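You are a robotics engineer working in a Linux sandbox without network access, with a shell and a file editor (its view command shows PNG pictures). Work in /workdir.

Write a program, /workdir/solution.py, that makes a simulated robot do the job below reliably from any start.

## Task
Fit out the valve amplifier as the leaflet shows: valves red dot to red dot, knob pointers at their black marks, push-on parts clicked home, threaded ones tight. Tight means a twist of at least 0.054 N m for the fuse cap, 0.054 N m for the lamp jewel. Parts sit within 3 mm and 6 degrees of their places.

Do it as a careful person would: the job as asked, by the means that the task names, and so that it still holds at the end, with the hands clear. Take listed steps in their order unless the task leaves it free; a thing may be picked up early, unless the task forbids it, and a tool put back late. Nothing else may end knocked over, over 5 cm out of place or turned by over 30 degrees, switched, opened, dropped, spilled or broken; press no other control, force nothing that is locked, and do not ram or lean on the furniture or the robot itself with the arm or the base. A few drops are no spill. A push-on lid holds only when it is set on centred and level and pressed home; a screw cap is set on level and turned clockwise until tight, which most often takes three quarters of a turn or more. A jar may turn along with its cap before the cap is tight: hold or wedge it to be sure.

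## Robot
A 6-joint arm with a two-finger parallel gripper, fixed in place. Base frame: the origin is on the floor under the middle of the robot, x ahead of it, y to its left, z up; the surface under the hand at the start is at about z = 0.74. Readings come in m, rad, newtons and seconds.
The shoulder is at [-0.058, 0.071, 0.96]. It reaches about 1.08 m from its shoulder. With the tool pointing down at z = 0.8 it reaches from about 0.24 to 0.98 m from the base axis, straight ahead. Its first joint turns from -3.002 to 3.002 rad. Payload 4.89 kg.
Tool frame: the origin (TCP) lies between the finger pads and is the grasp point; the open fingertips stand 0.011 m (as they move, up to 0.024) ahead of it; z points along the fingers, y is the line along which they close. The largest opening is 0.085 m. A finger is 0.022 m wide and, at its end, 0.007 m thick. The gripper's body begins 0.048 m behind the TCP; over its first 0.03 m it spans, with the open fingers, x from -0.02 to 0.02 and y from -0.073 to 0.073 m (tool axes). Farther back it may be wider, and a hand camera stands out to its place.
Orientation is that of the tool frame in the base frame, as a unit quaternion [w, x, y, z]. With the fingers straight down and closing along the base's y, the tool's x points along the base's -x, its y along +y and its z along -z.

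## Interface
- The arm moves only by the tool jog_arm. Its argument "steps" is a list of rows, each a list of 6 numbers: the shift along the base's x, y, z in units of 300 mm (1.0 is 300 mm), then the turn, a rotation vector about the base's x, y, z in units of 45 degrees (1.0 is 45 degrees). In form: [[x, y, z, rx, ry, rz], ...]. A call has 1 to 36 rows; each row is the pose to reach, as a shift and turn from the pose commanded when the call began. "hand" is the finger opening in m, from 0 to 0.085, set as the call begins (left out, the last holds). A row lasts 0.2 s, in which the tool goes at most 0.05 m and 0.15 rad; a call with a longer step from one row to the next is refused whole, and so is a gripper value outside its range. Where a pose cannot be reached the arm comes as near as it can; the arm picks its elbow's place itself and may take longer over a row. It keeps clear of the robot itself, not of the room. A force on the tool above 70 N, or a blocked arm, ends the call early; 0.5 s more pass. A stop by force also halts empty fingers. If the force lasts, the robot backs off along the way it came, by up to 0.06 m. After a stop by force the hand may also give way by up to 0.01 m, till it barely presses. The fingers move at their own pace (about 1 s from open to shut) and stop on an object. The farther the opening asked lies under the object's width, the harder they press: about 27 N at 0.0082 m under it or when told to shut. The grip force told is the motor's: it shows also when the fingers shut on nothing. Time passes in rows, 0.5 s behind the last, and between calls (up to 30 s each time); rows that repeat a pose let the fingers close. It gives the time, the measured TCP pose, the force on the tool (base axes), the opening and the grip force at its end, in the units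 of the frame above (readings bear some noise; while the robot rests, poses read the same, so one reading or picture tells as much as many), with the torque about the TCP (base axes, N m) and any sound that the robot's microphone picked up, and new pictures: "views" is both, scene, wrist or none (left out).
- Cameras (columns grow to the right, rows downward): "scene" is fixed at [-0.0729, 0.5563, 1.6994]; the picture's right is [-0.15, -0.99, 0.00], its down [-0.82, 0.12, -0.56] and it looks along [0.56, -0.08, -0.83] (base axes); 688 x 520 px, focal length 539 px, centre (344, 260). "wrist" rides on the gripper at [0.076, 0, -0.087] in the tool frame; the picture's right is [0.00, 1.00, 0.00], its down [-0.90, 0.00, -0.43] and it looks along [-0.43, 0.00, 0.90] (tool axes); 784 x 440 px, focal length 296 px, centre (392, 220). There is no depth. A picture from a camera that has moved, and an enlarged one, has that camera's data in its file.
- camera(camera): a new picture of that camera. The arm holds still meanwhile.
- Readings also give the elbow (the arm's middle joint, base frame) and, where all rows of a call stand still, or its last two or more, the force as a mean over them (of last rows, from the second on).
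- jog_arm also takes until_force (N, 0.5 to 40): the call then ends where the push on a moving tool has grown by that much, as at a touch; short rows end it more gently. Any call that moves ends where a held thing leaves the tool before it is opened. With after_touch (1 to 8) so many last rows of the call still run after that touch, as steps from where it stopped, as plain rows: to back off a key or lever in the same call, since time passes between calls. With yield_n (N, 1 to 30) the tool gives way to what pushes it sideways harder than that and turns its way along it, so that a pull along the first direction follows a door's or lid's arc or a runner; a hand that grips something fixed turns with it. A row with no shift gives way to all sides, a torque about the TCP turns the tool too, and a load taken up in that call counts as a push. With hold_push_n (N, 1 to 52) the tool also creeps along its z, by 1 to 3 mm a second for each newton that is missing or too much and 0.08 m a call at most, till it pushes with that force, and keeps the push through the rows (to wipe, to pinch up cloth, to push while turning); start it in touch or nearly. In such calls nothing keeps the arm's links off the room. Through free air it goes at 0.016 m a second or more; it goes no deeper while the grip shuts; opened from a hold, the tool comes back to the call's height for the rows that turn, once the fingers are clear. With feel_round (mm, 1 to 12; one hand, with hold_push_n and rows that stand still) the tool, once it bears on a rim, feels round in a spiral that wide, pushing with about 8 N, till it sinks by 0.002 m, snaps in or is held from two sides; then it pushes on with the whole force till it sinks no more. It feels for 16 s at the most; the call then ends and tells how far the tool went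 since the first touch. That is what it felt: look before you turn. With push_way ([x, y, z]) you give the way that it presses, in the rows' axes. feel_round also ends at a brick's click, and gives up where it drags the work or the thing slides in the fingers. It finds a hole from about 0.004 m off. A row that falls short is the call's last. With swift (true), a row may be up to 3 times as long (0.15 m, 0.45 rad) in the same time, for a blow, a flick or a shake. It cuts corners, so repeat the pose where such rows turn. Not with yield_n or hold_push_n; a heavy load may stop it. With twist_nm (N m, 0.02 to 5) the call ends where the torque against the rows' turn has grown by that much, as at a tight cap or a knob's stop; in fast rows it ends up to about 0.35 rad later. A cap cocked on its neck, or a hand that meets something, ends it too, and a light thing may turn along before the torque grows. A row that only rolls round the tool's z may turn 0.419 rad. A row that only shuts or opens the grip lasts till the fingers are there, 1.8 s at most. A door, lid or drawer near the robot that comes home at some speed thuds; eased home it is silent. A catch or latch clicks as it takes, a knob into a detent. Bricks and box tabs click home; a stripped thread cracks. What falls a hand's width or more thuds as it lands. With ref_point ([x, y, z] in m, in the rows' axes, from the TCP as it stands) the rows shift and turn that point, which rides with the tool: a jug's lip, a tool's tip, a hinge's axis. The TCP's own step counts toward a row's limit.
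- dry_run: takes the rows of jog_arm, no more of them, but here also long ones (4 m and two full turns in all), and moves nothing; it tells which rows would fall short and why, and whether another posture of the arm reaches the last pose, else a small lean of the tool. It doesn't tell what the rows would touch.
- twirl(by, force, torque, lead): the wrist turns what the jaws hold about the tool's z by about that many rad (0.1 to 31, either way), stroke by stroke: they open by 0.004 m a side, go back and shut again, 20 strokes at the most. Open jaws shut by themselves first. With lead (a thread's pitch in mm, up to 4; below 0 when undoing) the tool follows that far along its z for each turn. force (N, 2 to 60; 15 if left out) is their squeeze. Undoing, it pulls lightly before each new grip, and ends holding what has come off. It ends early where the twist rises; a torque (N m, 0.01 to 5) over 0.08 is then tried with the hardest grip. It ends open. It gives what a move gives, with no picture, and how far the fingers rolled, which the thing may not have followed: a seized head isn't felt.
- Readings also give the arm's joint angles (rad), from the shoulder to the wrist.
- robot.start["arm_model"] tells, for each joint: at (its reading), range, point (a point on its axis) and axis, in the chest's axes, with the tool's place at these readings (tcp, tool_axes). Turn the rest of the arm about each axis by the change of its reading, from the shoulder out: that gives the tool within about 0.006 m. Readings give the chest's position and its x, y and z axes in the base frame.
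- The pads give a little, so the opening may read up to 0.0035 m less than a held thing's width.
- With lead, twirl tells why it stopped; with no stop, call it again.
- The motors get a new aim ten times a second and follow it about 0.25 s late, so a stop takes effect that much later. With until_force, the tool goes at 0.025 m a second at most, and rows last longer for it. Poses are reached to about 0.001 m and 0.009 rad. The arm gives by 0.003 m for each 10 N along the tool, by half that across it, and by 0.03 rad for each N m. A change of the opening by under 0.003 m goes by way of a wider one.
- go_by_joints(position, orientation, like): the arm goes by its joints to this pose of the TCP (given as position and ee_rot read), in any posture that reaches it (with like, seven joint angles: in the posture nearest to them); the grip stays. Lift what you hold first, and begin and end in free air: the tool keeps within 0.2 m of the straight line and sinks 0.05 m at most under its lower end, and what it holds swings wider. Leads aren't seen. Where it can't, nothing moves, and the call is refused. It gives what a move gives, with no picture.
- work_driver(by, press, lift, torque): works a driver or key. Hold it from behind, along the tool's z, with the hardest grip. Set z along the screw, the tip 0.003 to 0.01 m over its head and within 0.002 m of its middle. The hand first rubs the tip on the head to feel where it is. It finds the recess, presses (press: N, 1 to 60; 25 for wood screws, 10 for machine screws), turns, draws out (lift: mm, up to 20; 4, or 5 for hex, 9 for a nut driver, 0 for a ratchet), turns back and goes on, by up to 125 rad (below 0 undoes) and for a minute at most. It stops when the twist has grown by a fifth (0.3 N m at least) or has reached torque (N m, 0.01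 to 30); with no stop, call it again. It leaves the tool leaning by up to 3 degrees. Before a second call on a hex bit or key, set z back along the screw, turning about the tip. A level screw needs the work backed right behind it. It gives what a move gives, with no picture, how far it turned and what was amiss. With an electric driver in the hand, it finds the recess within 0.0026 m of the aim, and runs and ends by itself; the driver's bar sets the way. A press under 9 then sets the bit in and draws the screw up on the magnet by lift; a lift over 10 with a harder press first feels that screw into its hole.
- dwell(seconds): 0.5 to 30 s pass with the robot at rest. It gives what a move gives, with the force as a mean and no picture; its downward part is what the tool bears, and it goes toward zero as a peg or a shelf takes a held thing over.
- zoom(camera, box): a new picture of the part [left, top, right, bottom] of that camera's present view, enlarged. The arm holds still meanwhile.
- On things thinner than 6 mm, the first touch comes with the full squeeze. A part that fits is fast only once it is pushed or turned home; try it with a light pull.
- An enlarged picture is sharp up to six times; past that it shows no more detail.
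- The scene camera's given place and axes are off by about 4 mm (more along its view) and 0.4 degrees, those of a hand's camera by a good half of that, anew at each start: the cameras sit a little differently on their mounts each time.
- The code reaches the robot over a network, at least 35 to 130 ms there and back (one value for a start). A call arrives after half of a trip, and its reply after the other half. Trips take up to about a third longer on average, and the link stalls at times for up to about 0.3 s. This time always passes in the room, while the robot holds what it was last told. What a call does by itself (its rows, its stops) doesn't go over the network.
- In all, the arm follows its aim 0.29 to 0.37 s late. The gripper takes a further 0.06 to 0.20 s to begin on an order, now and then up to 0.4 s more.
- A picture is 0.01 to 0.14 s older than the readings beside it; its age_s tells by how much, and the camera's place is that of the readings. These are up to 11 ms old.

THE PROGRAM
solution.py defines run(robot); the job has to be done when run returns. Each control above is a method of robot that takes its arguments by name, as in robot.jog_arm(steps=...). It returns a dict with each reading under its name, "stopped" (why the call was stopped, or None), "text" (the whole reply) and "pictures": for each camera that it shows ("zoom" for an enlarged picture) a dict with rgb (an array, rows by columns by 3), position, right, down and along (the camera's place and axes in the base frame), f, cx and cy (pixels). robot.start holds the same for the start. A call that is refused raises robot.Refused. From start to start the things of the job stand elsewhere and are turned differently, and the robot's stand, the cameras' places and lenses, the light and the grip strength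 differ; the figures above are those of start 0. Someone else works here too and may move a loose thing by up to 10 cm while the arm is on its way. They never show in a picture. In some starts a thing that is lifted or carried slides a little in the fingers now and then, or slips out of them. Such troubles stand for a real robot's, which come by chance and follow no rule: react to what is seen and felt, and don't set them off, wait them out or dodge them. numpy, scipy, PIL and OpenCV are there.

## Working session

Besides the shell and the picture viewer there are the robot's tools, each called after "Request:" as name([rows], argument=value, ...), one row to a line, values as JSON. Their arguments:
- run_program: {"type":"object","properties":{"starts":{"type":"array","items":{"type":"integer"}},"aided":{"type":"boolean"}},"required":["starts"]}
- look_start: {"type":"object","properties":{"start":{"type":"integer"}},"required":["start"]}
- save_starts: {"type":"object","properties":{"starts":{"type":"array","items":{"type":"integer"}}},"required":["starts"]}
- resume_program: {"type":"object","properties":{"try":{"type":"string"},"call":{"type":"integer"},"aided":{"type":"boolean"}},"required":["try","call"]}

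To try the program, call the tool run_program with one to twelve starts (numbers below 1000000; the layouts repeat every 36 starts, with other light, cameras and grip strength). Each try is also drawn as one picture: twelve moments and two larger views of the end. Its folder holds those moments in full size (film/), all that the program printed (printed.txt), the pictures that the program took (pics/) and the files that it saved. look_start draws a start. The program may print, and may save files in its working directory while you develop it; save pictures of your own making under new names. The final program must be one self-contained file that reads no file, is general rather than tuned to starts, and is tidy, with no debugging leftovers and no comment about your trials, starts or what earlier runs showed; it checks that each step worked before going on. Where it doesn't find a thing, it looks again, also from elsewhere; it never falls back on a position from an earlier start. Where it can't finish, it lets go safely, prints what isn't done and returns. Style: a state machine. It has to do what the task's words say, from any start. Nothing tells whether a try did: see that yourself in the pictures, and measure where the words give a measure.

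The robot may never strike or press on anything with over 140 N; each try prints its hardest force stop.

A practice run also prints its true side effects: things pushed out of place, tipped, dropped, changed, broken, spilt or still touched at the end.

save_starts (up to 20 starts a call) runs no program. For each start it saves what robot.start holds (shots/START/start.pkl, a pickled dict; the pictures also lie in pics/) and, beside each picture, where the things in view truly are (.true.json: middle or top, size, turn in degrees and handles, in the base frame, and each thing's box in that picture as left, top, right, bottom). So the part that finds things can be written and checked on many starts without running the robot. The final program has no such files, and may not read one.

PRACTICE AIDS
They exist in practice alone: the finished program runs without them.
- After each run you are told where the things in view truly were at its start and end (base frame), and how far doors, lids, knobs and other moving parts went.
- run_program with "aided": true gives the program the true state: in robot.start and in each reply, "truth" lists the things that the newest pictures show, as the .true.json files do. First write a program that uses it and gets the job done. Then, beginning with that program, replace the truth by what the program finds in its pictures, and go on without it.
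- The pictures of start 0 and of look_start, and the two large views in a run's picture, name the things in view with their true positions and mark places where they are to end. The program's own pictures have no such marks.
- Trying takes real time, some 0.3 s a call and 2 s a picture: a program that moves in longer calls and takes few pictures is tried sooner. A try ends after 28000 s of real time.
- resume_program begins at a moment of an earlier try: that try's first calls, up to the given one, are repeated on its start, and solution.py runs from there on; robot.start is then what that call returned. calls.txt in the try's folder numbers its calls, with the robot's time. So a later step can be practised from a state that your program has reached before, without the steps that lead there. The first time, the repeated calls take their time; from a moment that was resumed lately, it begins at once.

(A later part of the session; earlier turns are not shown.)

```bash
cd /workdir/dev; cat src/50*.py src/55*.py
```

```text
# ---------------------------------------------------------------------------------------------------------------------
# Pictures.

class View:
    """A picture and its camera.  lens is the shared correction of that camera: shift, turn and focal length."""
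    FREE_ROWS = 240  # the fingers show below this row of the hand camera

    def __init__(self, picture, lens, rows=None, gains=1):
        self.rgb, self.lens = np.ascontiguousarray(picture["rgb"][:rows, :, :3] * gains, np.float32), lens
        u, _, vt = np.linalg.svd(np.array([picture["right"], picture["down"], picture["along"]]).T)
        self.stated = np.array(picture["position"]), u @ vt, picture["f"]
        self.centre = np.array([picture["cx"], picture["cy"]])

    def camera(self):
        position, axes, f = self.stated
        turn = Rotation.from_rotvec(self.lens[3:6]).as_matrix()
        return position + axes @ self.lens[:3], axes @ turn, f * (1 + self.lens[6])

    @property
    def position(self):
        return self.camera()[0]

    def turned_to(self, axes):
        """The same view, in a frame that has these axes."""
        view = copy(self)
        view.stated = axes.T @ self.stated[0], axes.T @ self.stated[1], self.stated[2]
        return view

    def pixels(self, points):
        position, axes, f = self.camera()
        q = (points - position) @ axes
        return self.centre + f * q[..., :2] / np.maximum(q[..., 2:], 1e-3)

    def shows(self, points):
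        at = self.pixels(points)
        return np.all((at > 0) & (at < self.rgb.shape[1::-1]), -1)

    def rays(self, pixels):
        _, axes, f = self.camera()
        flat = (np.asarray(pixels) - self.centre) / f
        return unit(np.concatenate([flat, np.ones_like(flat[..., :1])], -1) @ axes.T)

    def on_level(self, pixels, z):
        rays, position = self.rays(pixels), self.position
        return position + rays * (z - position[2]) / rays[..., 2:]

    def sample(self, points, image=None):
        """The image (the picture, if none is given) at these points; nan where they are out of sight."""
        image = self.rgb if image is None else np.float32(image)
        at = np.float32(np.clip(self.pixels(points) - 0.5, -9, 9999))
        values = cv2.remap(image, at.reshape(-1, at.shape[-2], 2), None, cv2.INTER_LINEAR,
                           borderMode=cv2.BORDER_CONSTANT, borderValue=(np.nan,) * 4)
        return values.reshape(at.shape[:-1] + image.shape[2:])

    def colours(self, blur=0.8):
        """Brightness, and the logarithms of red over green and of green over blue."""
        smooth = cv2.GaussianBlur(self.rgb, (0, 0), blur)
        red, green, blue = np.log(smooth + 3).transpose(2, 0, 1)
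        return smooth.mean(2), red - green, green - blue

    def table_mask(self):
        _, warm, yellow = self.colours(1.0)
        return np.float32((warm > 0.33) & (warm - yellow > 0.25))


def blobs(mask):
    """The connected patches of a mask."""
    count, labels = cv2.connectedComponents(np.uint8(mask))
    return [labels == i for i in range(1, count)]


def table_points(views, base):
    """Points of the room's table level where the pictures show the table's colour."""
    points = level_grid(Frame(base, 0), 1.5, 4 * MM, TABLE_Z)
    mask = np.any([view.sample(points, view.table_mask()) > 0.5 for view in views], 0)
    mask = cv2.morphologyEx(np.uint8(mask), cv2.MORPH_OPEN, np.ones((5, 5)))
    _, labels, stats, _ = cv2.connectedComponentsWithStats(mask)
    return points[(mask > 0) & (stats[labels, cv2.CC_STAT_AREA] > 300)]


def white_balance(views):
    """Gains for red, green and blue that give the table its own colour, whatever the light and the camera."""
    cloth = np.vstack([view.rgb[view.table_mask() > 0] for view in views])
    low, high = np.percentile(cloth[:, 0], (25, 75))
    return TABLE_COLOUR / cloth[(cloth[:, 0] >= low) & (cloth[:, 0] <= high)].mean(0)


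def find_table(views, base):
    """The table's frame and half sizes."""
    centre, sizes, angle = cv2.minAreaRect(np.float32(table_points(views, base)[:, :2]))
    yaw = np.radians(angle) + (np.pi / 2 if sizes[0] > sizes[1] else 0)
    yaw += np.pi * (heading(yaw)[:2] @ (centre - base[:2]) < 0)
    return Frame(np.r_[centre, TABLE_Z], wrap(yaw)), np.sort(sizes) / 2


def find_easel(views, table, half):
    """The frame of the easel whose sloping sheet best explains where paper hides the table."""
    masks = []
    for view in views:
        light, warm, yellow = view.colours(1.0)
        rows, columns = np.indices(light.shape) + 0.5
        behind = table.local(view.on_level(np.stack([columns, rows], -1), TABLE_Z))
        cloth = view.table_mask()
        paper = ((abs(warm - 0.05) < 0.13) & (warm + yellow > -0.02) & (light > np.median(light[cloth > 0]))
                 & np.all(abs(behind) < half - 0.02, -1))
        masks.append(cv2.GaussianBlur(np.float32(paper) - 2 * cloth, (0, 0), 1.5))
    run = World.EASEL_HEIGHT / np.tan(World.EASEL_SLOPE)

    def scores(places, count):
        up, side = (g.ravel() for g in np.meshgrid((np.arange(count) + 0.5) / count, np.linspace(-1, 1, 2 * count)))
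        ahead, yaw = heading(places[:, None, 2]), places[:, None, 2]
        points = (table.world(places[:, None, :2], TABLE_Z) + up[:, None] * World.EASEL_HEIGHT * UP
                  + (run * up - World.EASEL_HALF[0])[:, None] * ahead
                  + side[:, None] * World.EASEL_HALF[1] * heading(yaw + np.pi / 2))
        return sum(np.nansum(view.sample(points, mask), 1) for view, mask in zip(views, masks))

    def around(middle, spans, counts):
        axes = [m + np.linspace(-span, span, count) for m, span, count in zip(middle, spans, counts)]
        return np.stack(np.meshgrid(*axes), -1).reshape(-1, 3)

    places = around((half[0] - 0.16, 0, table.yaw), (0.1, half[1] - 0.15, 0.3), (11, 41, 7))
    for count, shrink in ((8, 1), (20, 0.4), (40, 0.15), (60, 0)):
        best = places[np.argmax(scores(places, count))]
        places = around(best, shrink * np.array([0.02, 0.02, 0.1]), (7, 7, 7))
    return Frame(table.world(best[:2], TABLE_Z), best[2])


def find_deck(views, table, half):
    """The middle of the largest patch of the deck's blue."""
    points = level_grid(table, half, 4 * MM, DECK_Z)
    blue = [view.sample(points, np.float32(sum(view.colours()[1:]) < -0.02)) > 0.5 for view in views]
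    density = cv2.GaussianBlur(np.float32(np.any(blue, 0)), (0, 0), 22, borderType=cv2.BORDER_CONSTANT)
    return points[density > 0.8 * density.max()].mean(0) if density.max() > 0.1 else None


def find_chassis(view, middle):
    """The chassis' frame from the row of red dots on its blue deck, or None."""
    points = level_grid(Frame(middle, 0), 0.28, 1 * MM, DECK_Z)
    _, warm, _ = view.colours(0.6)
    warm = np.nan_to_num(view.sample(points, warm))
    around = cv2.medianBlur(np.uint8(np.clip(warm * 100 + 100, 0, 255)), 17) / 100 - 1
    count, labels, stats, _ = cv2.connectedComponentsWithStats(np.uint8((warm > around + 0.45) & (around < 0.05)))
    spots = np.array([points[labels == i].mean(0) for i in range(1, count) if 15 < stats[i, cv2.CC_STAT_AREA] < 110])
    best, best_score = None, 3.5
    for a in spots:
        for b in spots:
            for i, j in zip(*np.triu_indices(len(DOTS), 3)):
                if abs(np.linalg.norm(b - a) / (DOTS[j, 0] - DOTS[i, 0]) - 1) < 0.03:
                    frame = Frame((a + b) / 2, bearing(b - a))
                    frame.origin = frame.world(-(DOTS[i] + DOTS[j]) / 2, DECK_Z)
                    misses = np.linalg.norm(frame.world(DOTS, DECK_Z)[:, None] - spots, axis=2).min(1)
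                    score = np.sum(np.exp(-(misses / (4 * MM)) ** 2))
                    if score > best_score:
                        best, best_score = frame, score
    return best


def dot_sightings(view, chassis, search):
    """(view, index, pixel) for each red dot of the chassis that shows whole within search of its place."""
    sightings, step = [], 0.2 * MM
    for index, place in enumerate(chassis.world(DOTS, DECK_Z)):
        points = level_grid(Frame(place, 0), search + 5 * MM, step, DECK_Z)
        red, green, blue = np.nan_to_num(view.sample(points)).transpose(2, 0, 1)
        for blob in blobs(red > 1.5 * green + 5):
            if not 25 < blob.sum() * (step / MM) ** 2 < 55:
                continue
            near = ndimage.binary_dilation(blob, iterations=5)
            ring = ndimage.binary_dilation(near, iterations=3) & ~near
            shade = green + blue - red
            outside, inside = np.median(shade[ring]), np.median(shade[blob])
            if np.mean(blue[ring] > 0.9 * red[ring]) < 0.9 or green[ring].min() < 1:
                continue
            weight = np.clip((outside - shade[near]) / (outside - inside) / 0.6 - 1 / 3, 0, 1)
            spread = np.linalg.eigvalsh(np.cov(points[near][:, :2].T, aweights=weight))
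            if spread[1] < 1.12 * spread[0]:
                sightings.append((view, index, view.pixels(np.average(points[near], 0, weight))))
    return sightings


def fit_chassis(sightings, chassis, lens=None):
    """The chassis' frame and the typical miss.  If lens is given, the camera's correction is fitted too, in place."""
    doubt = np.array([4 * MM] * 3 + [0.006] * 3 + [0.005])

    def misses(x):
        prior = x[3:] / doubt * 0.1 if lens is not None else []
        if lens is not None:
            lens[:] = x[3:]
        places = Frame(x[:2], x[2]).world(DOTS, DECK_Z)
        return np.r_[np.ravel([(view.on_level(pixel, DECK_Z) - places[index])[:2] / MM
                               for view, index, pixel in sightings]), prior]

    start = np.r_[chassis.origin[:2], chassis.yaw, [] if lens is None else lens]
    rough = least_squares(misses, start, x_scale=MM, loss="soft_l1", f_scale=2)
    x = least_squares(misses, rough.x, x_scale=MM, loss="cauchy", f_scale=0.2).x
    return Frame(np.r_[x[:2], DECK_Z], x[2]), np.percentile(abs(misses(x)), 80) * MM


# ---------------------------------------------------------------------------------------------------------------------
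# Finding the loose things: each guess of a thing's place is scored by the colours that its surface would cover.

UNSEEN, GROUND, TAN, BROWN, RED, WHITE, GREY, BLACK = range(8)
GLASS, CHROME, DARK, BARE = (WHITE, GREY), (WHITE, GREY, BLACK, RED), (GREY, BLACK), ()
PROFILES = {  # colours, and the (radius, height) in mm of the line that sweeps out that piece of surface
    SMALL: [(GLASS, [(10.5, 7), (10.5, 44)]), (CHROME, [(10, 44), (8.5, 48.5), (5, 51), (0, 52)])],
    OUTPUT: [((BLACK, GROUND), [(16, 13), (16, 37)]), (GLASS, [(14.2, 38), (14.2, 72)]),
             (CHROME, [(13.7, 72), (12, 78), (7, 82.4), (0, 84)])],
    RECTIFIER: [((BROWN, GROUND), [(16, 13), (16, 38)]), (GLASS, [(15.6, 38), (15.6, 90)]),
                (CHROME, [(15, 90), (13, 96), (8, 100.3), (0, 102)])],
    SHIELD: [(GLASS, [(14.3, 58), (12, 58)]), ((WHITE,), [(12, 58), (6, 58)]), (DARK, [(6, 58), (0, 58)]),
             (BARE, [(22, 58), (18, 58)])],
    FUSE: [((*GLASS, GROUND), [(3, 26), (3, 32)]), (GLASS, [(2.7, 32), (0, 32)]), (BARE, [(9, 22.5), (7, 22.5)])],
    CAP: [((GREY,), [(8, 22), (0, 22)]), (BARE, [(15, 22), (12, 22)])],
    JEWEL: [(GLASS, [(9.6, 11), (8, 11)]), ((RED, GROUND), [(7.5, 12), (4, 16), (0, 17)]),
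            (BARE, [(15, 11), (12, 11)])],
    KNOB: [((TAN,), [(11, 3), (6, 5), (6, 15), (0, 15)])]}
FALLEN_PROFILES = {  # the same for parts whose sides and feet show only when they have fallen over
    SHIELD: [(GLASS, [(0, 0), (14.5, 0), (14.5, 57)]), ((BLACK, GROUND), [(13, 58), (0, 58)])],
    FUSE: [(GLASS, [(3, 0), (3, 32)])],
    CAP: [((BLACK,), [(0, 0), (5, 0)]), ((GREY,), [(6, 0), (9, 0)]), (DARK, [(9, 0), (8.6, 22), (0, 22)])],
    JEWEL: [((*CHROME, GROUND), [(0, 0), (6.5, 0)]), (GLASS, [(7, 0), (10, 0), (10, 11)]),
            ((RED, BLACK, GROUND), [(7.5, 12), (4, 16), (0, 17)])],
    KNOB: [((TAN, WHITE), [(3.5, 0), (11, 0), (11, 3), (6, 3)])]}
FALLEN_TIPS = {SHIELD: (90,), FUSE: (90,), CAP: (90, 179), JEWEL: (90, 138), KNOB: (114, 179)}  # in degrees
SUNK = {SMALL: 13 * MM, OUTPUT: 20 * MM, RECTIFIER: 20 * MM, FUSE: 22 * MM}  # how deep a part stands in a holder


def colour_names(view):
    light, warm, yellow = view.colours(0.7)
    cloth = view.table_mask() > 0
    shade = light / np.median(light[cloth] if cloth.sum() > 500 else light / 2)
    return np.uint8(np.select(
        [shade < 0.42, (warm > 0.72) & (shade > 0.9), (warm > 0.33) & (yellow < 0.45 * warm),
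         (warm > 0.36) & (yellow < warm), yellow > 0.18 + 0.2 * np.maximum(warm, 0), warm > 0.25, shade > 1.5],
        [BLACK, RED, GROUND, BROWN, TAN, GROUND, WHITE], GREY))


def votes(colours):
    """What each colour says for a surface that should show one of these.  Mirrored ground says nothing."""
    table = np.full(8, -0.3)
    table[[GROUND, TAN]] = -1
    if colours is BARE:
        table = np.where(np.isin(range(8), (GROUND, TAN, BLACK)), 0.0, -1.0)
    table[list(colours)], table[UNSEEN] = 1, 0
    table[GROUND] = min(table[GROUND], 0)
    return table


@dataclass
class Skin:
    """Samples of a thing's surface in its own frame: points, normals as long as their areas in mm², and votes."""
    points: np.ndarray
    normals: np.ndarray
    votes: np.ndarray

    @classmethod
    def of_part(cls, kind, sunk=0.0, fallen=False):
        samples = cls.tan_box((4, 15, 6), 3, (3, 10, 4)) if fallen and kind is KNOB else []
        for colours, line in (FALLEN_PROFILES if fallen and kind not in VALVES else PROFILES)[kind]:
            for a, b in zip(np.array(line[:-1], float), np.array(line[1:], float)):
                rings = int(np.ceil(np.linalg.norm(b - a) / min(5, kind.radius / 3 / MM)))
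                dr, dz = (b - a) / rings
                for ring in range(rings):
                    radius, z = a + (b - a) * (ring + 0.5) / rings
                    for out in heading(np.pi / 6 * (np.arange(12) + ring / 2)) if z * MM > sunk else ():
                        samples.append(((radius * out + z * UP) * MM, (dz * out - dr * UP) * radius * np.pi / 6,
                                        votes(colours)))
        return cls(*map(np.array, zip(*samples)))

    @classmethod
    def of_holder(cls):
        half = np.r_[World.HOLDER_HALF, (HOLDER_Z - TABLE_Z) / 2] / MM
        return cls(*map(np.array, zip(*cls.tan_box(half, 0, (47, 14, 5)))))

    @staticmethod
    def tan_box(half, bottom, counts):
        samples, ticks = [], [np.linspace(-h, h, 2 * n + 1)[1::2] for h, n in zip(half, counts)]
        for axis, sign in ((0, 1), (0, -1), (1, 1), (1, -1), (2, 1)):
            face = np.stack(np.meshgrid(*ticks[:axis], [sign * half[axis]], *ticks[axis + 1:]), -1).reshape(-1, 3)
            normal = np.eye(3)[axis] * sign * 4 * np.prod(half) / half[axis] / len(face)
            samples += [((point + (bottom + half[2]) * UP) * MM, normal, votes((TAN,))) for point in face]
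        return samples


def stance(yaws, tip):
    """Rotation matrices of things that are tipped over by this angle toward these headings."""
    ahead = heading(yaws)
    left, axis = np.cross(UP, ahead), np.sin(tip) * ahead + np.cos(tip) * UP
    return np.stack([np.cross(left, axis), left, axis], -1)


class Evidence:
    """The colour names of several views, with all that is already accounted for struck out."""

    def __init__(self, views, world):
        self.views, self.world = views, world
        self.names = [colour_names(view) for view in views]
        signs = np.array([(-1, -1), (1, -1), (1, 1), (-1, 1)])
        for view, names in zip(views, self.names):
            pixels = np.stack(np.indices(names.shape)[::-1], -1) + 0.5
            beyond = np.any(abs(world.table.local(view.on_level(pixels, TABLE_Z))) > world.table_half - 4 * MM, -1)
            names[beyond & (names != GROUND) | (view.rays(pixels)[..., 2] > -0.3)] = UNSEEN
        self.strike([world.chassis.world(signs * (CHASSIS_HALF + 2 * MM), z) for z in (TABLE_Z, DECK_Z)])
        for x, y, half_x, half_y, height in TRANSFORMERS:
            self.strike([world.chassis.world((x, y) + signs * (half_x, half_y), z) for z in (DECK_Z, DECK_Z + height)])
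        half = World.EASEL_HALF + 12 * MM
        self.strike([world.easel.world(signs * half, TABLE_Z),
                     world.easel.world(signs * half * (0.3, 1) + (0.6 * half[0], 0), TABLE_Z + World.EASEL_HEIGHT)])

    @classmethod
    def apart_from_known(cls, views, world, lost):
        """The evidence for one lost part."""
        evidence = cls(views, world)
        for holder in world.holders:
            evidence.strike_holder(holder)
        for part in world.parts:
            if part is not lost:
                evidence.strike_part(part)
        return evidence

    def strike(self, corners, was=range(8), becomes=UNSEEN):
        for view, names in zip(self.views, self.names):
            outline = np.int32(np.clip(view.pixels(np.vstack(corners)), -9000, 9000))
            inside = cv2.fillConvexPoly(np.zeros_like(names), cv2.convexHull(outline), 1) > 0
            names[inside & np.isin(names, was)] = becomes

    def strike_part(self, part):
        side = unit(np.cross(part.axis, [1, 1, 1]))
        angles = np.arange(16)[:, None] * np.pi / 8
        ring = (part.kind.radius + 2 * MM) * (np.cos(angles) * side + np.sin(angles) * np.cross(part.axis, side))
        self.strike([part.foot + ring, part.foot + ring + part.axis * part.kind.height], range(TAN, 8))

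    def strike_holder(self, holder):
        """Its wood then counts as ground."""
        corners = np.array([(-1, -1), (1, -1), (1, 1), (-1, 1)]) * (World.HOLDER_HALF + 4 * MM)
        self.strike([holder.world(corners, z) for z in (TABLE_Z, HOLDER_Z)], (TAN,), GROUND)

    def look_up(self, index, points, image):
        columns, rows = np.moveaxis(np.int32(np.clip(self.views[index].pixels(points), -1, 9000) + 1) - 1, -1, 0)
        inside = (columns >= 0) & (columns < image.shape[1]) & (rows >= 0) & (rows < image.shape[0])
        return np.where(inside, image[rows * inside, columns * inside], UNSEEN)

    def filled(self, points):
        """Whether something shows near these points in the views that see them."""
        shown = empty = np.zeros(len(points), int)
        for index, names in enumerate(self.names):
            near = cv2.dilate(np.uint8((names > GROUND) & (names < BLACK)), np.ones((9, 9))) * TAN
            found = self.look_up(index, points, np.where(near, near, np.minimum(names, GROUND)))
            shown, empty = shown + (found == TAN), empty + (found == GROUND)
        return shown > 2 * empty

    def scores(self, skin, feet, axes):
        """The votes for each guess, summed by area over all views, and the area that was there to vote."""
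        total, area = np.zeros((2, len(feet)))
        for index, view in enumerate(self.views):
            at = view.pixels(feet)
            near = np.flatnonzero(np.all((at > -150) & (at < np.add(view.rgb.shape[1::-1], 150)), 1))
            points = feet[near, None] + skin.points @ axes[near].transpose(0, 2, 1)
            names = self.look_up(index, points, self.names[index])
            toward = unit(view.position - feet[near] - skin.points.mean(0)[2] * UP)
            toward = np.einsum("nij,ni->nj", axes[near], toward)
            weights = np.maximum(toward @ skin.normals.T, 0) * (names != UNSEEN)
            total[near] += np.sum(weights * skin.votes[np.arange(len(skin.votes)), names], 1)
            area[near] += weights @ (skin.votes[:, GROUND] < 0)
        return total, area

    def polish(self, skin, foot, yaw, tip, turning):
        """The best guess near the given one: its score, area, foot and yaw."""
        moves = np.stack(np.meshgrid([0, -1, 1], [0, -1, 1], [0, -1, 1] if turning else [0]), -1).reshape(-1, 3)
        pivot = skin.points.mean(0)[2] * np.sin(tip)
        step = 4
        for _ in range(30):
            yaws = yaw + moves[:, 2] * step * 0.015
            feet = foot + moves * (step * MM, step * MM, 0) + pivot * (heading(yaw) - heading(yaws))
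            total, area = self.scores(skin, feet, stance(yaws, tip))
            best = np.argmax(total)
            foot, yaw, step = feet[best], yaws[best], step if best else step / 2
            if step < 0.5:
                break
        return total[best], area[best], foot, yaw

    def holders(self):
        """The frames of the wooden holders."""
        points = level_grid(self.world.table, self.world.table_half, 2 * MM, HOLDER_Z)
        names = np.array([self.look_up(index, points, names) for index, names in enumerate(self.names)])
        wood = np.uint8(np.sum(names == TAN, 0) > np.sum(names == GROUND, 0))
        wood = cv2.morphologyEx(wood, cv2.MORPH_CLOSE, np.ones((3, 3)))
        spots = points[::4, ::4][cv2.blur(np.float32(wood), (25, 25))[::4, ::4] > 0.35]
        skin, holders = Skin.of_holder(), []
        sparse = Skin(skin.points[::23], skin.normals[::23], skin.votes[::23])
        feet, yaws = np.repeat(spots * (1, 1, 0) + TABLE_Z * UP, 18, 0), np.tile(YAWS[:18], len(spots))
        while len(feet) and len(holders) < 4:
            best = np.argmax(self.scores(sparse, feet, stance(yaws, 0))[0])
            total, area, foot, yaw = self.polish(skin, feet[best], yaws[best], 0, True)
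            if total < max(2500, 0.35 * area):
                break
            holders.append(Frame(foot, yaw))
            self.strike_holder(holders[-1])
        return holders

    def guesses(self, kind, spots):
        """(skin, feet, yaws, tip) for each way in which a part of this kind may be laid out at these spots of the table."""
        clear = np.ones(len(spots), bool)
        for holder in self.world.holders:
            clear &= np.any(abs(holder.local(spots)) > World.HOLDER_HALF, 1)
            if kind in SUNK:
                line = level_grid(holder, (85 * MM, 2 * MM), 1 * MM, HOLDER_Z - SUNK[kind]).reshape(-1, 3)
                line = line[self.filled(line + (kind.height - 2 * MM) * UP)]
                yield Skin.of_part(kind, SUNK[kind]), line, np.zeros(len(line)), 0
        spots, skin = spots[clear], Skin.of_part(kind)
        feet = spots[self.filled(spots + (kind.height - 2 * MM) * UP)]
        yield skin, feet, np.zeros(len(feet)), 0
        if kind in VALVES:
            middles = spots[::2] + kind.radius * UP
            middles = middles[self.filled(middles + kind.radius * UP) & self.filled(middles)]
            yaws = np.tile(YAWS[::2], len(middles))
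            feet = np.repeat(middles, len(YAWS[::2]), 0) - 0.6 * kind.height * heading(yaws)
            likely = np.all([self.filled(feet + along * kind.height * heading(yaws)) for along in (0.4, 0.8)], 0)
            yield skin, feet[likely], yaws[likely], np.pi / 2

    def gone(self, part):
        """Whether the views show bare ground where this part should be."""
        sunk = HOLDER_Z - part.foot[2] if part.upright and part.foot[2] > TABLE_Z + 2 * MM else 0
        axes = stance(bearing(part.axis[None]), part.tip)
        total, area = self.scores(Skin.of_part(part.kind, sunk, not part.upright), part.foot[None], axes)
        L('   hover', total, area)
        return total[0] < -0.35 * area[0]

    def parts(self, wanted):
        """Loose parts of the wanted kinds (listed once for each that is missing), the most evident first."""
        pool, wanted, found = [], list(wanted), []
        spots = level_grid(self.world.table, self.world.table_half, 3 * MM, TABLE_Z).reshape(-1, 3)
        for part in self.world.parts:
            if part.fitted:
                self.strike_part(part)
        for kind in dict.fromkeys(wanted):
            for skin, feet, yaws, tip in self.guesses(kind, spots):
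                total, area = self.scores(skin, feet, stance(yaws, tip))
                while len(total) and total.max() > 0:
                    best = np.argmax(total)
                    if total[best] > 0.15 * area[best]:
                        pool.append((kind, skin, tip, *self.polish(skin, feet[best], yaws[best], tip, tip > 0)[2:]))
                    apart = np.linalg.norm(feet - feet[best], axis=1)
                    total[apart < kind.radius + 0.2 * kind.height * np.sin(tip) + 3 * MM] = 0
        while pool:
            total, area = np.array([self.scores(skin, foot[None], stance(np.array([yaw]), tip))
                                    for _, skin, tip, foot, yaw in pool])[..., 0].T
            least = np.array([0.4 * np.pi * (min(kind.radius, 11 * MM) / MM) ** 2 for kind, *_ in pool])
            good = (total > 0.4 * area) & (total > least)
            if not good.any():
                break
            best = np.argmax(good * total * np.minimum(total / np.maximum(area, 1), 1))
            kind, _, tip, foot, yaw = pool[best]
            found.append(Part(kind, foot, stance(yaw, tip)[:, 2]))
            L('   found', kind.name, foot, tip, total[best], area[best])
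            self.strike_part(found[-1])
            wanted.remove(kind)
            pool = [guess for guess, ok in zip(pool, good) if ok and guess[0] in wanted]
        return found

    def fallen(self, kind, frame, half, yaws):
        """(fit, part) for each way in which a fallen part of this kind explains what shows on this patch."""
        spots = level_grid(frame, half, 3 * MM, TABLE_Z).reshape(-1, 3)
        spots = spots[self.filled(spots + min(1.8 * kind.radius, 0.9 * kind.height) * UP)]
        skin = Skin.of_part(kind, fallen=True)
        for tip in np.radians(FALLEN_TIPS[kind]) if len(spots) else ():
            for yaw in yaws:
                part = Part(kind, np.zeros(3), stance(yaw, tip)[:, 2]).on_table()
                feet = part.foot + (spots - part.middle) * (1, 1, 0)
                best = np.argmax(self.scores(skin, feet, stance(np.full(len(feet), yaw), tip))[0])
                total, area, part.foot, _ = self.polish(skin, feet[best], yaw, tip, False)
                fit = total / (area + kind.width * kind.height / MM ** 2)
                if fit > 0.25:
                    yield fit, part
```

```bash
cd /workdir/dev; cat src/6*.py src/7*.py
```

```text
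# ---------------------------------------------------------------------------------------------------------------------
# Measuring an upright part from close by: its outlines are matched with the picture's edges.

def ring(z, radius):
    """An outline: its height, and points with their normals as complex numbers, in mm."""
    normals = np.exp(1j * np.linspace(0, 2 * np.pi, 30 + int(12 * radius), endpoint=False))
    return z, radius * normals, normals


def strokes(z, *ends):
    """An outline of straight strokes, and of their mirror images in the part's y axis."""
    points = [np.linspace(a, b, int(2 * abs(b - a)) + 1) for a, b in ends]
    normals = np.concatenate([np.full(len(p), 1j * (b - a) / abs(b - a)) for p, (a, b) in zip(points, ends)])
    points = np.concatenate(points)
    return z, np.r_[points, -points.conj()], np.r_[normals, -normals.conj()]


OUTLINES = {
    SMALL: [ring(44.5, 10.35), ring(53, 1.75), ring(53, 1.2)],
    OUTPUT: [ring(72.5, 14.15)],
    RECTIFIER: [ring(90.5, 15.6)],
    SHIELD: [ring(58, 5.9), ring(58, 12.95), ring(57, 14.2)],
    FUSE: [ring(31.5, 3.05)],
    CAP: [ring(22, 7.45)],
    JEWEL: [ring(11, 9.5), ring(11, 7.8)],
    KNOB: [ring(2.5, 10.95), strokes(15, (0.8 + 0j, 0.8 + 15.8j), (0j, 0.8 + 0j), (15.8j, 0.8 + 15.8j)),
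           strokes(14.5, (-13j, 4 - 13j), (4.5 - 12.5j, 5.2 - 5j), (5 + 5j, 1.4 + 16j))]}
FOOT_RIMS = {SHIELD: (13.7, 14.3), CAP: (5.1, 6.2), JEWEL: (6.6, 9.7), KNOB: (3.1, 11)}  # radii in mm
DOME_DOTS = {SMALL: (7.7, 49.8), OUTPUT: (10, 80.8), RECTIFIER: (11.7, 98.3)}  # radius, height in mm
GLASS_TUBES = {SMALL: (10.5, 7, 44), OUTPUT: (14.2, 38, 72), RECTIFIER: (15.6, 38, 90)}  # radius, from, to in mm
FINE, SEARCH, LEAST_QUALITY = 0.1 * MM, 7 * MM, 0.38


def edge_field(view, middle, z, half):
    """Edges on a level patch, as complex numbers whose angle is twice the edge's normal."""
    patch = view.sample(level_grid(Frame(middle, 0), half, FINE, z))
    smooth = cv2.GaussianBlur(np.log(patch + 12), (0, 0), 1.5)
    slope = np.gradient(smooth, axis=1) + 1j * np.gradient(smooth, axis=0)
    edges = np.nan_to_num(np.mean(slope ** 2, 2))
    return 2 * edges / (abs(edges) + 0.012 ** 2) ** 0.85


def match_outlines(view, outlines, origin, yaws, search):
    """The origin (within search of the given one) and yaw at which outlines fit the edges best, and how well."""
    reach = int((max(abs(points).max() for _, points, _ in outlines) + 1) * MM / FINE)
    room = int(round(search / FINE))
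    fields = [edge_field(view, origin, origin[2] + z * MM, (reach + room) * FINE) for z, _, _ in outlines]
    best = origin, 0.0, -np.inf
    for yaw in yaws:
        score = 0
        for edges, (_, points, normals) in zip(fields, outlines):
            kernel, at = np.zeros((2 * reach + 1,) * 2, complex), points * np.exp(1j * yaw) * MM / FINE
            np.add.at(kernel, (reach + np.int32(at.imag.round()), reach + np.int32(at.real.round())),
                      (normals * np.exp(1j * yaw)) ** 2)
            score += cv2.matchTemplate(np.float32(np.dstack([edges.real, edges.imag])),
                                       np.float32(np.dstack([kernel.real, kernel.imag])), cv2.TM_CCORR)
        score = cv2.GaussianBlur(score, (0, 0), 0.8) / sum(len(points) for _, points, _ in outlines)
        row, column = np.unravel_index(np.argmax(score), score.shape)
        if score[row, column] > best[2]:
            best = origin + np.array([column - room, row - room, 0]) * FINE, yaw, score[row, column]
    return best


def dome_dot_yaw(view, kind, foot):
    """The yaw of an upright valve from the red dot on its dome, or None."""
    radius, height = np.multiply(DOME_DOTS[kind], MM)
    points = level_grid(Frame(foot, 0), radius + 4 * MM, FINE, foot[2] + height)
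    off = abs(np.linalg.norm((points - foot)[..., :2], axis=-1) - radius)
    rgb = np.nan_to_num(view.sample(points))
    red = cv2.GaussianBlur(rgb[..., 0] - 1.6 * rgb[..., 1:].max(-1), (0, 0), 1.5)
    core = cv2.GaussianBlur(red, (0, 0), 8) * (off < 1 * MM)
    peak = np.unravel_index(np.argmax(core), core.shape)
    dot = (red > 0.4 * core[peak]) & (np.linalg.norm(points - points[peak], axis=-1) < 4.5 * MM)
    if core[peak] < 12 or not 12 < dot.sum() * (FINE / MM) ** 2 < 32:
        return None
    return wrap(bearing(points[dot].mean(0) - foot) + np.pi / 2)


def pointer_yaw(view, foot):
    """The rough yaw of a knob: the way in which a dark line runs between light flanks."""
    yaws = np.radians(np.arange(0, 360, 3))
    ahead, best = heading(yaws + np.pi / 2), (-np.inf, foot, 0.0)
    for shift in level_grid(Frame(np.zeros(3), 0), 1.5 * MM, 0.75 * MM, 0).reshape(-1, 3):
        middle = foot + shift + KNOB.height * UP + np.linspace(1.5, 11, 12)[:, None, None] * MM * ahead
        line, left, right, tail = (np.nan_to_num(view.sample(points, view.rgb[..., 1])).mean(0) for points in (
            middle, middle + 1.7 * MM * heading(yaws), middle - 1.7 * MM * heading(yaws),
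            middle - 12.5 * MM * ahead))
        score = np.minimum(np.minimum(left, right), tail) - line
        if score.max() > best[0]:
            best = score.max(), foot + shift, yaws[np.argmax(score)]
    return best[1:]


def measure_upright(view, part):
    """The upright part as this view shows it near its supposed place, or None."""
    kind, outlines, yaw = part.kind, OUTLINES[part.kind], 0.0
    if kind is KNOB:
        foot, yaw = pointer_yaw(view, match_outlines(view, outlines[:1], part.foot, [0], SEARCH)[0])
        foot, yaw, _ = match_outlines(view, outlines, foot, yaw + np.radians(np.arange(-9, 10, 1.5)), 2 * MM)
        foot, yaw, quality = match_outlines(view, outlines, foot, yaw + np.radians(np.arange(-1.2, 1.3, 0.4)), 0.5 * MM)
    else:
        foot, _, quality = match_outlines(view, outlines, part.foot, [0], SEARCH)
    if kind in VALVES:
        yaw = dome_dot_yaw(view, kind, foot)
    least = LEAST_QUALITY * (1.4 if kind in (SHIELD, FUSE, JEWEL) else 1)
    if kind is CAP:  # on its head it looks much the same, but for its bore
        least = max(least, match_outlines(view, [ring(CAP.height / MM, FOOT_RIMS[CAP][0])], foot, [0], 3 * MM)[2])
    L('   quality', kind.name, quality, yaw, least)
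    return replace(part, foot=foot, yaw=yaw) if quality > least and yaw is not None else None


def measure_lying(view, part):
    """The same for a valve that lies: its glass gives its place, and its foot is at the end where pins show."""
    radius, low, high = GLASS_TUBES[part.kind]
    end = (high - low) / 2 * 1j
    outlines = [strokes(0, (radius - end, radius + end)),
                strokes(0.75 * radius, *((0.4 * radius + y, 0.85 * radius + y) for y in (-end, end)))]
    offset = (low + high) / 2 * MM
    yaws = bearing(part.axis) - np.pi / 2 + np.radians(np.arange(-12, 13, 1.5))
    middle, yaw, quality = match_outlines(view, outlines, part.foot + offset * part.axis, yaws, 12 * MM)

    def stripes(axis):
        place = Frame(middle + (3.5 * MM - offset + (part.kind is not SMALL) * 5 * MM) * axis, yaw)
        patch = view.sample(level_grid(place, (0.7 * part.kind.radius, 2 * MM), 0.25 * MM, middle[2]))
        return abs(np.diff(np.nan_to_num(patch[..., 1]).mean(0))).sum()

    axis = max(heading(yaw + np.array([0.5, -0.5]) * np.pi), key=stripes)
    L('   quality', part.kind.name, quality, stripes(axis), stripes(-axis))
    return replace(part, foot=middle - offset * axis, axis=axis) if quality > LEAST_QUALITY else None


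def match_foot(views, part):
    """How well the rims of a fallen part's hollow foot show in the view that faces it, and the part moved to them."""
    if part.kind not in FOOT_RIMS:
        return 1, part
    view = max(views, key=lambda view: unit(part.foot - view.position) @ part.axis)
    axes, rims = stance(bearing(part.axis), part.tip), [ring(0, radius) for radius in FOOT_RIMS[part.kind]]
    foot, _, quality = match_outlines(view.turned_to(axes), rims, part.foot @ axes, [0], 4 * MM)
    return quality, replace(part, foot=view.on_level(view.pixels(axes @ foot), part.foot[2]))


def measure_fallen(evidence, part):
    """The part as it has come to rest near its supposed place, from a view from above and some all round; or None."""
    views, found, least = evidence.views, None, 0.15
    patch = Frame(part.middle, 0), part.kind.height / 2 + 10 * MM
    for fit, guess in evidence.fallen(part.kind, *patch, np.radians(np.arange(0, 360, 5))):
        quality, guess = match_foot(views, guess)
        if fit * quality > least:
            found, least = guess, fit * quality
    L('   measure_fallen', part.kind.name, least, found and (found.middle.round(4), found.axis.round(2)))
    return found and (measure_upright(views[0], Part(part.kind, found.middle).on_table()) or found)


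# ---------------------------------------------------------------------------------------------------------------------
# Looking round.

SURVEY_SLANTS = 0.12, 0.35


class Eyes:
    """Takes the hand camera to where things can be seen, and keeps the world up to date."""

    def __init__(self, robot, arm, planner):
        self.robot, self.arm, self.planner, self.world = robot, arm, planner, planner.world
        self.lens, self.gains = np.zeros(7), np.ones(3)
        self.wide = robot.start["pictures"]["wrist"]

    def go(self, goal, opening=None):
        """Takes the empty hand to goal along a clear route."""
        arm = self.arm
        for _ in range(4):
            route = self.planner.route(arm.aim, goal, max(arm.opening, opening or 0))
            if route and arm.follow(route, hand=opening):
                return
            if route and arm.stopped:
                break
            arm.line(shifted(arm.aim, 0.04 * unit(self.planner.roomy_place() - arm.position)), until_force=6)
        raise Trouble("the hand could not get to its place")

    def zoom(self, point, margin, rows=View.FREE_ROWS):
        """An enlarged picture of a point with a margin round it, as far as that is in sight."""
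        arm, wide = self.arm, self.wide
        q = (point - arm.position - arm.axes @ CAMERA_PLACE) @ arm.axes @ CAMERA_AXES
        scale = wide["f"] / max(q[2], 0.05)
        at, size = scale * q[:2] + (wide["cx"], wide["cy"]), np.array([wide["rgb"].shape[1], rows])
        low, high = np.clip(at - scale * margin, 0, size - 40), np.clip(at + scale * margin, 40, size)
        picture = self.robot.zoom(camera="wrist", box=[int(v) for v in (*low, *high)])["pictures"]["zoom"]
        rows = int(picture["cy"] + (rows - wide["cy"]) * picture["f"] / wide["f"])
        return View(picture, self.lens, rows, self.gains)

    def look(self, target, distance, margin, direction=UP, yaw=None):
        """An enlarged picture of target from about this distance and direction, with about this yaw of the hand."""
        yaw, weight = (self.arm.aim[3], 0.1) if yaw is None else (yaw, 1.0)
        pose = self.planner.viewpoint(target, distance, unit(direction), yaw, self.arm.opening, weight)
        if pose is None:
            raise Trouble("there is no clear place to look from")
        self.go(pose)
        return self.zoom(target, margin)

    def overview(self, attempt):
        """Finds the table, the leaflet's easel and the chassis from high above."""
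        arm, world, base = self.arm, self.world, self.world.kinematics.shoulder
        scene = View(self.robot.start["pictures"]["scene"], np.zeros(7))
        seen = table_points([scene, View(self.wide, self.lens, View.FREE_ROWS)], base)
        middle = (seen.mean(0) if len(seen) else arm.position) - base
        ahead = bearing(middle)
        place = base + heading(ahead) * np.clip(np.hypot(*middle[:2]) - 0.2 + 0.05 * (attempt % 3), 0.5, 0.65)
        place[2] = TABLE_Z + 0.52 - 0.05 * (attempt % 2)
        unfolded = arm.take_usual_posture(place)
        arm.follow([np.r_[place, arm.aim[3:]]], hand=0.04)
        if not (unfolded or arm.take_usual_posture(place)):
            raise Trouble("the arm could not take its usual posture")
        pictures = []
        for turn, tilt in ((0, 0), (0.5, 0.35), (-0.5, 0.35)):
            arm.follow(world.kinematics.unwound(np.r_[place, ahead + turn, tilt]))
            pictures.append(self.robot.camera(camera="wrist")["pictures"]["wrist"])
        views = [View(picture, self.lens, View.FREE_ROWS) for picture in pictures]
        if len(table_points(views, base)) < 8000:
            raise Trouble("the table was not found")
        self.gains = white_balance(views)
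        views = [View(picture, self.lens, View.FREE_ROWS, self.gains) for picture in pictures]
        table = find_table(views, base)
        world.table, world.table_half = table
        world.easel, deck = find_easel(views, *table), find_deck(views, *table)
        if deck is None:
            raise Trouble("the chassis was not found")
        self.find_chassis(deck)

    def find_chassis(self, near):
        """Looks for the chassis near this point, from above and then from the sides."""
        for attempt in range(5):
            view = self.look(near, 0.42, 0.25, UP + 0.3 * (attempt > 0) * heading(attempt * np.pi / 2))
            chassis = find_chassis(view, near)
            if chassis:
                return self.world.move_chassis(chassis)
        raise Trouble("the chassis was not found")

    def calibrate(self):
        """Looks at the chassis' dots from many sides, and fits the chassis' place and the camera's errors to them."""
        world, views = self.world, []
        ahead = bearing(world.chassis.origin - world.kinematics.shoulder)
        for k, turn in enumerate(np.linspace(2.5, -2.5, 8)):
            target = world.chassis.world(((-0.105, 0.085)[k // 2 % 2], -0.03), DECK_Z)
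            side = heading(world.chassis.yaw - np.pi / 2 + (-0.9, 0, 0.9)[k % 3])
            views.append(self.look(target, (0.2, 0.3)[k % 2], (0.075, 0.15)[k % 2], UP + 0.3 * side, ahead + turn))
        for search in (18 * MM, 3 * MM):
            sightings = [sighting for view in views for sighting in dot_sightings(view, world.chassis, search)]
            if len(sightings) < 12:
                raise Trouble("too few of the chassis' dots were seen")
            world.chassis, miss = fit_chassis(sightings, world.chassis, self.lens)
        L('calibration', len(sightings), miss * 1000, self.lens * 1000)
        if miss > 0.4 * MM:
            raise Trouble("the camera could not be calibrated")

    def check_chassis(self, place):
        """Makes sure that the chassis still stands where it stood, near this place on it; else measures it anew."""
        def sightings_at(x, search):
            target = world.chassis.world((np.clip(x, -0.09, 0.08), -0.03), DECK_Z)
            view = self.look(target, 0.25, 0.11, UP + 0.25 * heading(world.chassis.yaw - np.pi / 2))
            return dot_sightings(view, world.chassis, search)

        world = self.world
        misses = [view.on_level(pixel, DECK_Z) - world.chassis.world(DOTS[index], DECK_Z)
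                  for view, index, pixel in sightings_at(place[0], 6 * MM)]
        L('   chassis', np.array(misses).reshape(-1, 3)[:, :2] * 1000)
        if len(misses) > 1 and np.linalg.norm(np.median(misses, 0)) < 0.35 * MM:
            return
        if len(misses) < 2:
            self.find_chassis(world.chassis.origin)
        sightings = [sighting for x in (-1, 0, 1) for sighting in sightings_at(x, 10 * MM)]
        if len({index for _, index, _ in sightings}) < 4:
            raise Trouble("too few of the chassis' dots were seen")
        world.move_chassis(fit_chassis(sightings, world.chassis)[0])
        L('   chassis moved', world.chassis.origin, world.chassis.yaw)

    def survey_views(self, slant):
        """Pictures that between them show each free spot of the table twice, and what may stand on it."""
        world, views = self.world, []
        spots = level_grid(world.table, world.table_half - 0.02, 0.03, TABLE_Z).reshape(-1, 3)
        spots = spots[(world.easel_gap(spots) > 0) & (box_gap(world.chassis, CHASSIS_HALF, DECK_Z, spots) > 0)]
        apart = np.linalg.norm(spots[:, None] - spots, axis=2)
        wanted, target = np.full(len(spots), 2), self.arm.position
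        while np.sum(wanted ** 2) > 8 and len(views) < 24:
            best = np.argmax((apart < 0.13) @ wanted ** 2 / (1 + np.linalg.norm((spots - target)[:, :2], axis=1)))
            target = spots[best]
            views.append(self.look(target, 0.4, 0.19, UP + slant * heading(2.4 * len(views))))
            seen = views[-1].shows(spots) & views[-1].shows(spots + 0.08 * UP) | (apart[best] < 0.08)
            wanted = np.maximum(wanted - seen, 0)
        return views

    def survey(self, kinds):
        """Finds the holders and the loose parts of these kinds, and looks again from other sides if one is missing."""
        world, views = self.world, []
        for slant in SURVEY_SLANTS:
            views += self.survey_views(slant)
            evidence = Evidence(views, world)
            world.holders = evidence.holders()
            loose = evidence.parts(kinds)
            world.parts = [part for part in world.parts if part.fitted] + loose
            L('survey', len(views), len(world.holders), len(loose), len(kinds))
            if len(loose) == len(kinds):
                return

    def search(self, kind, lost):
        """Looks all over the table for a part that is lost and may have fallen over.  Gives it measured, or None."""
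        world, views, tried = self.world, [], []
        for slant in SURVEY_SLANTS:
            views += self.survey_views(slant)
            evidence = Evidence.apart_from_known(views, world, lost)
            fallen = sorted(evidence.fallen(kind, world.table, world.table_half, YAWS[::2]), key=itemgetter(0))
            guesses = evidence.parts([kind])
            for _, guess in reversed(fallen):
                if len(guesses) < 3 and all(np.linalg.norm(guess.middle - other) > 30 * MM for other in tried):
                    guesses.append(guess)
                    tried.append(guess.middle)
            L('   search', [g.middle.round(3) for g in guesses])
            for guess in guesses:
                found = self.measure(guess, lost)
                if found:
                    return found
        return None

    def measure(self, part, lost=None):
        """The part as it shows from close by, tried from several places; None if it is not there."""
        if part.kind in FALLEN_TIPS and not part.upright:
            ways = UP, *(UP + 0.65 * heading(bearing(part.axis) + np.arange(4) * np.pi / 2))
            views = [self.look(part.middle, 0.23, 0.03 + part.kind.height / 2, way) for way in ways]
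            return measure_fallen(Evidence.apart_from_known(views, self.world, lost or part), part)
        for attempt in range(3):
            direction = UP + 0.15 * (attempt > 0) * heading(3.0 * attempt)
            if part.upright:
                view = self.look(part.foot + part.kind.height * UP, 0.2, 0.03, direction)
                found = measure_upright(view, part)
            else:
                found = measure_lying(self.look(part.middle, 0.2, 0.07, direction), part)
            if found:
                return found
        return None

    def still_there(self, part):
        """A last look between the fingers before they go down."""
        view = self.zoom(part.middle, 0.05, self.wide["rgb"].shape[0])
        return not Evidence([view], self.world).gone(part)
```

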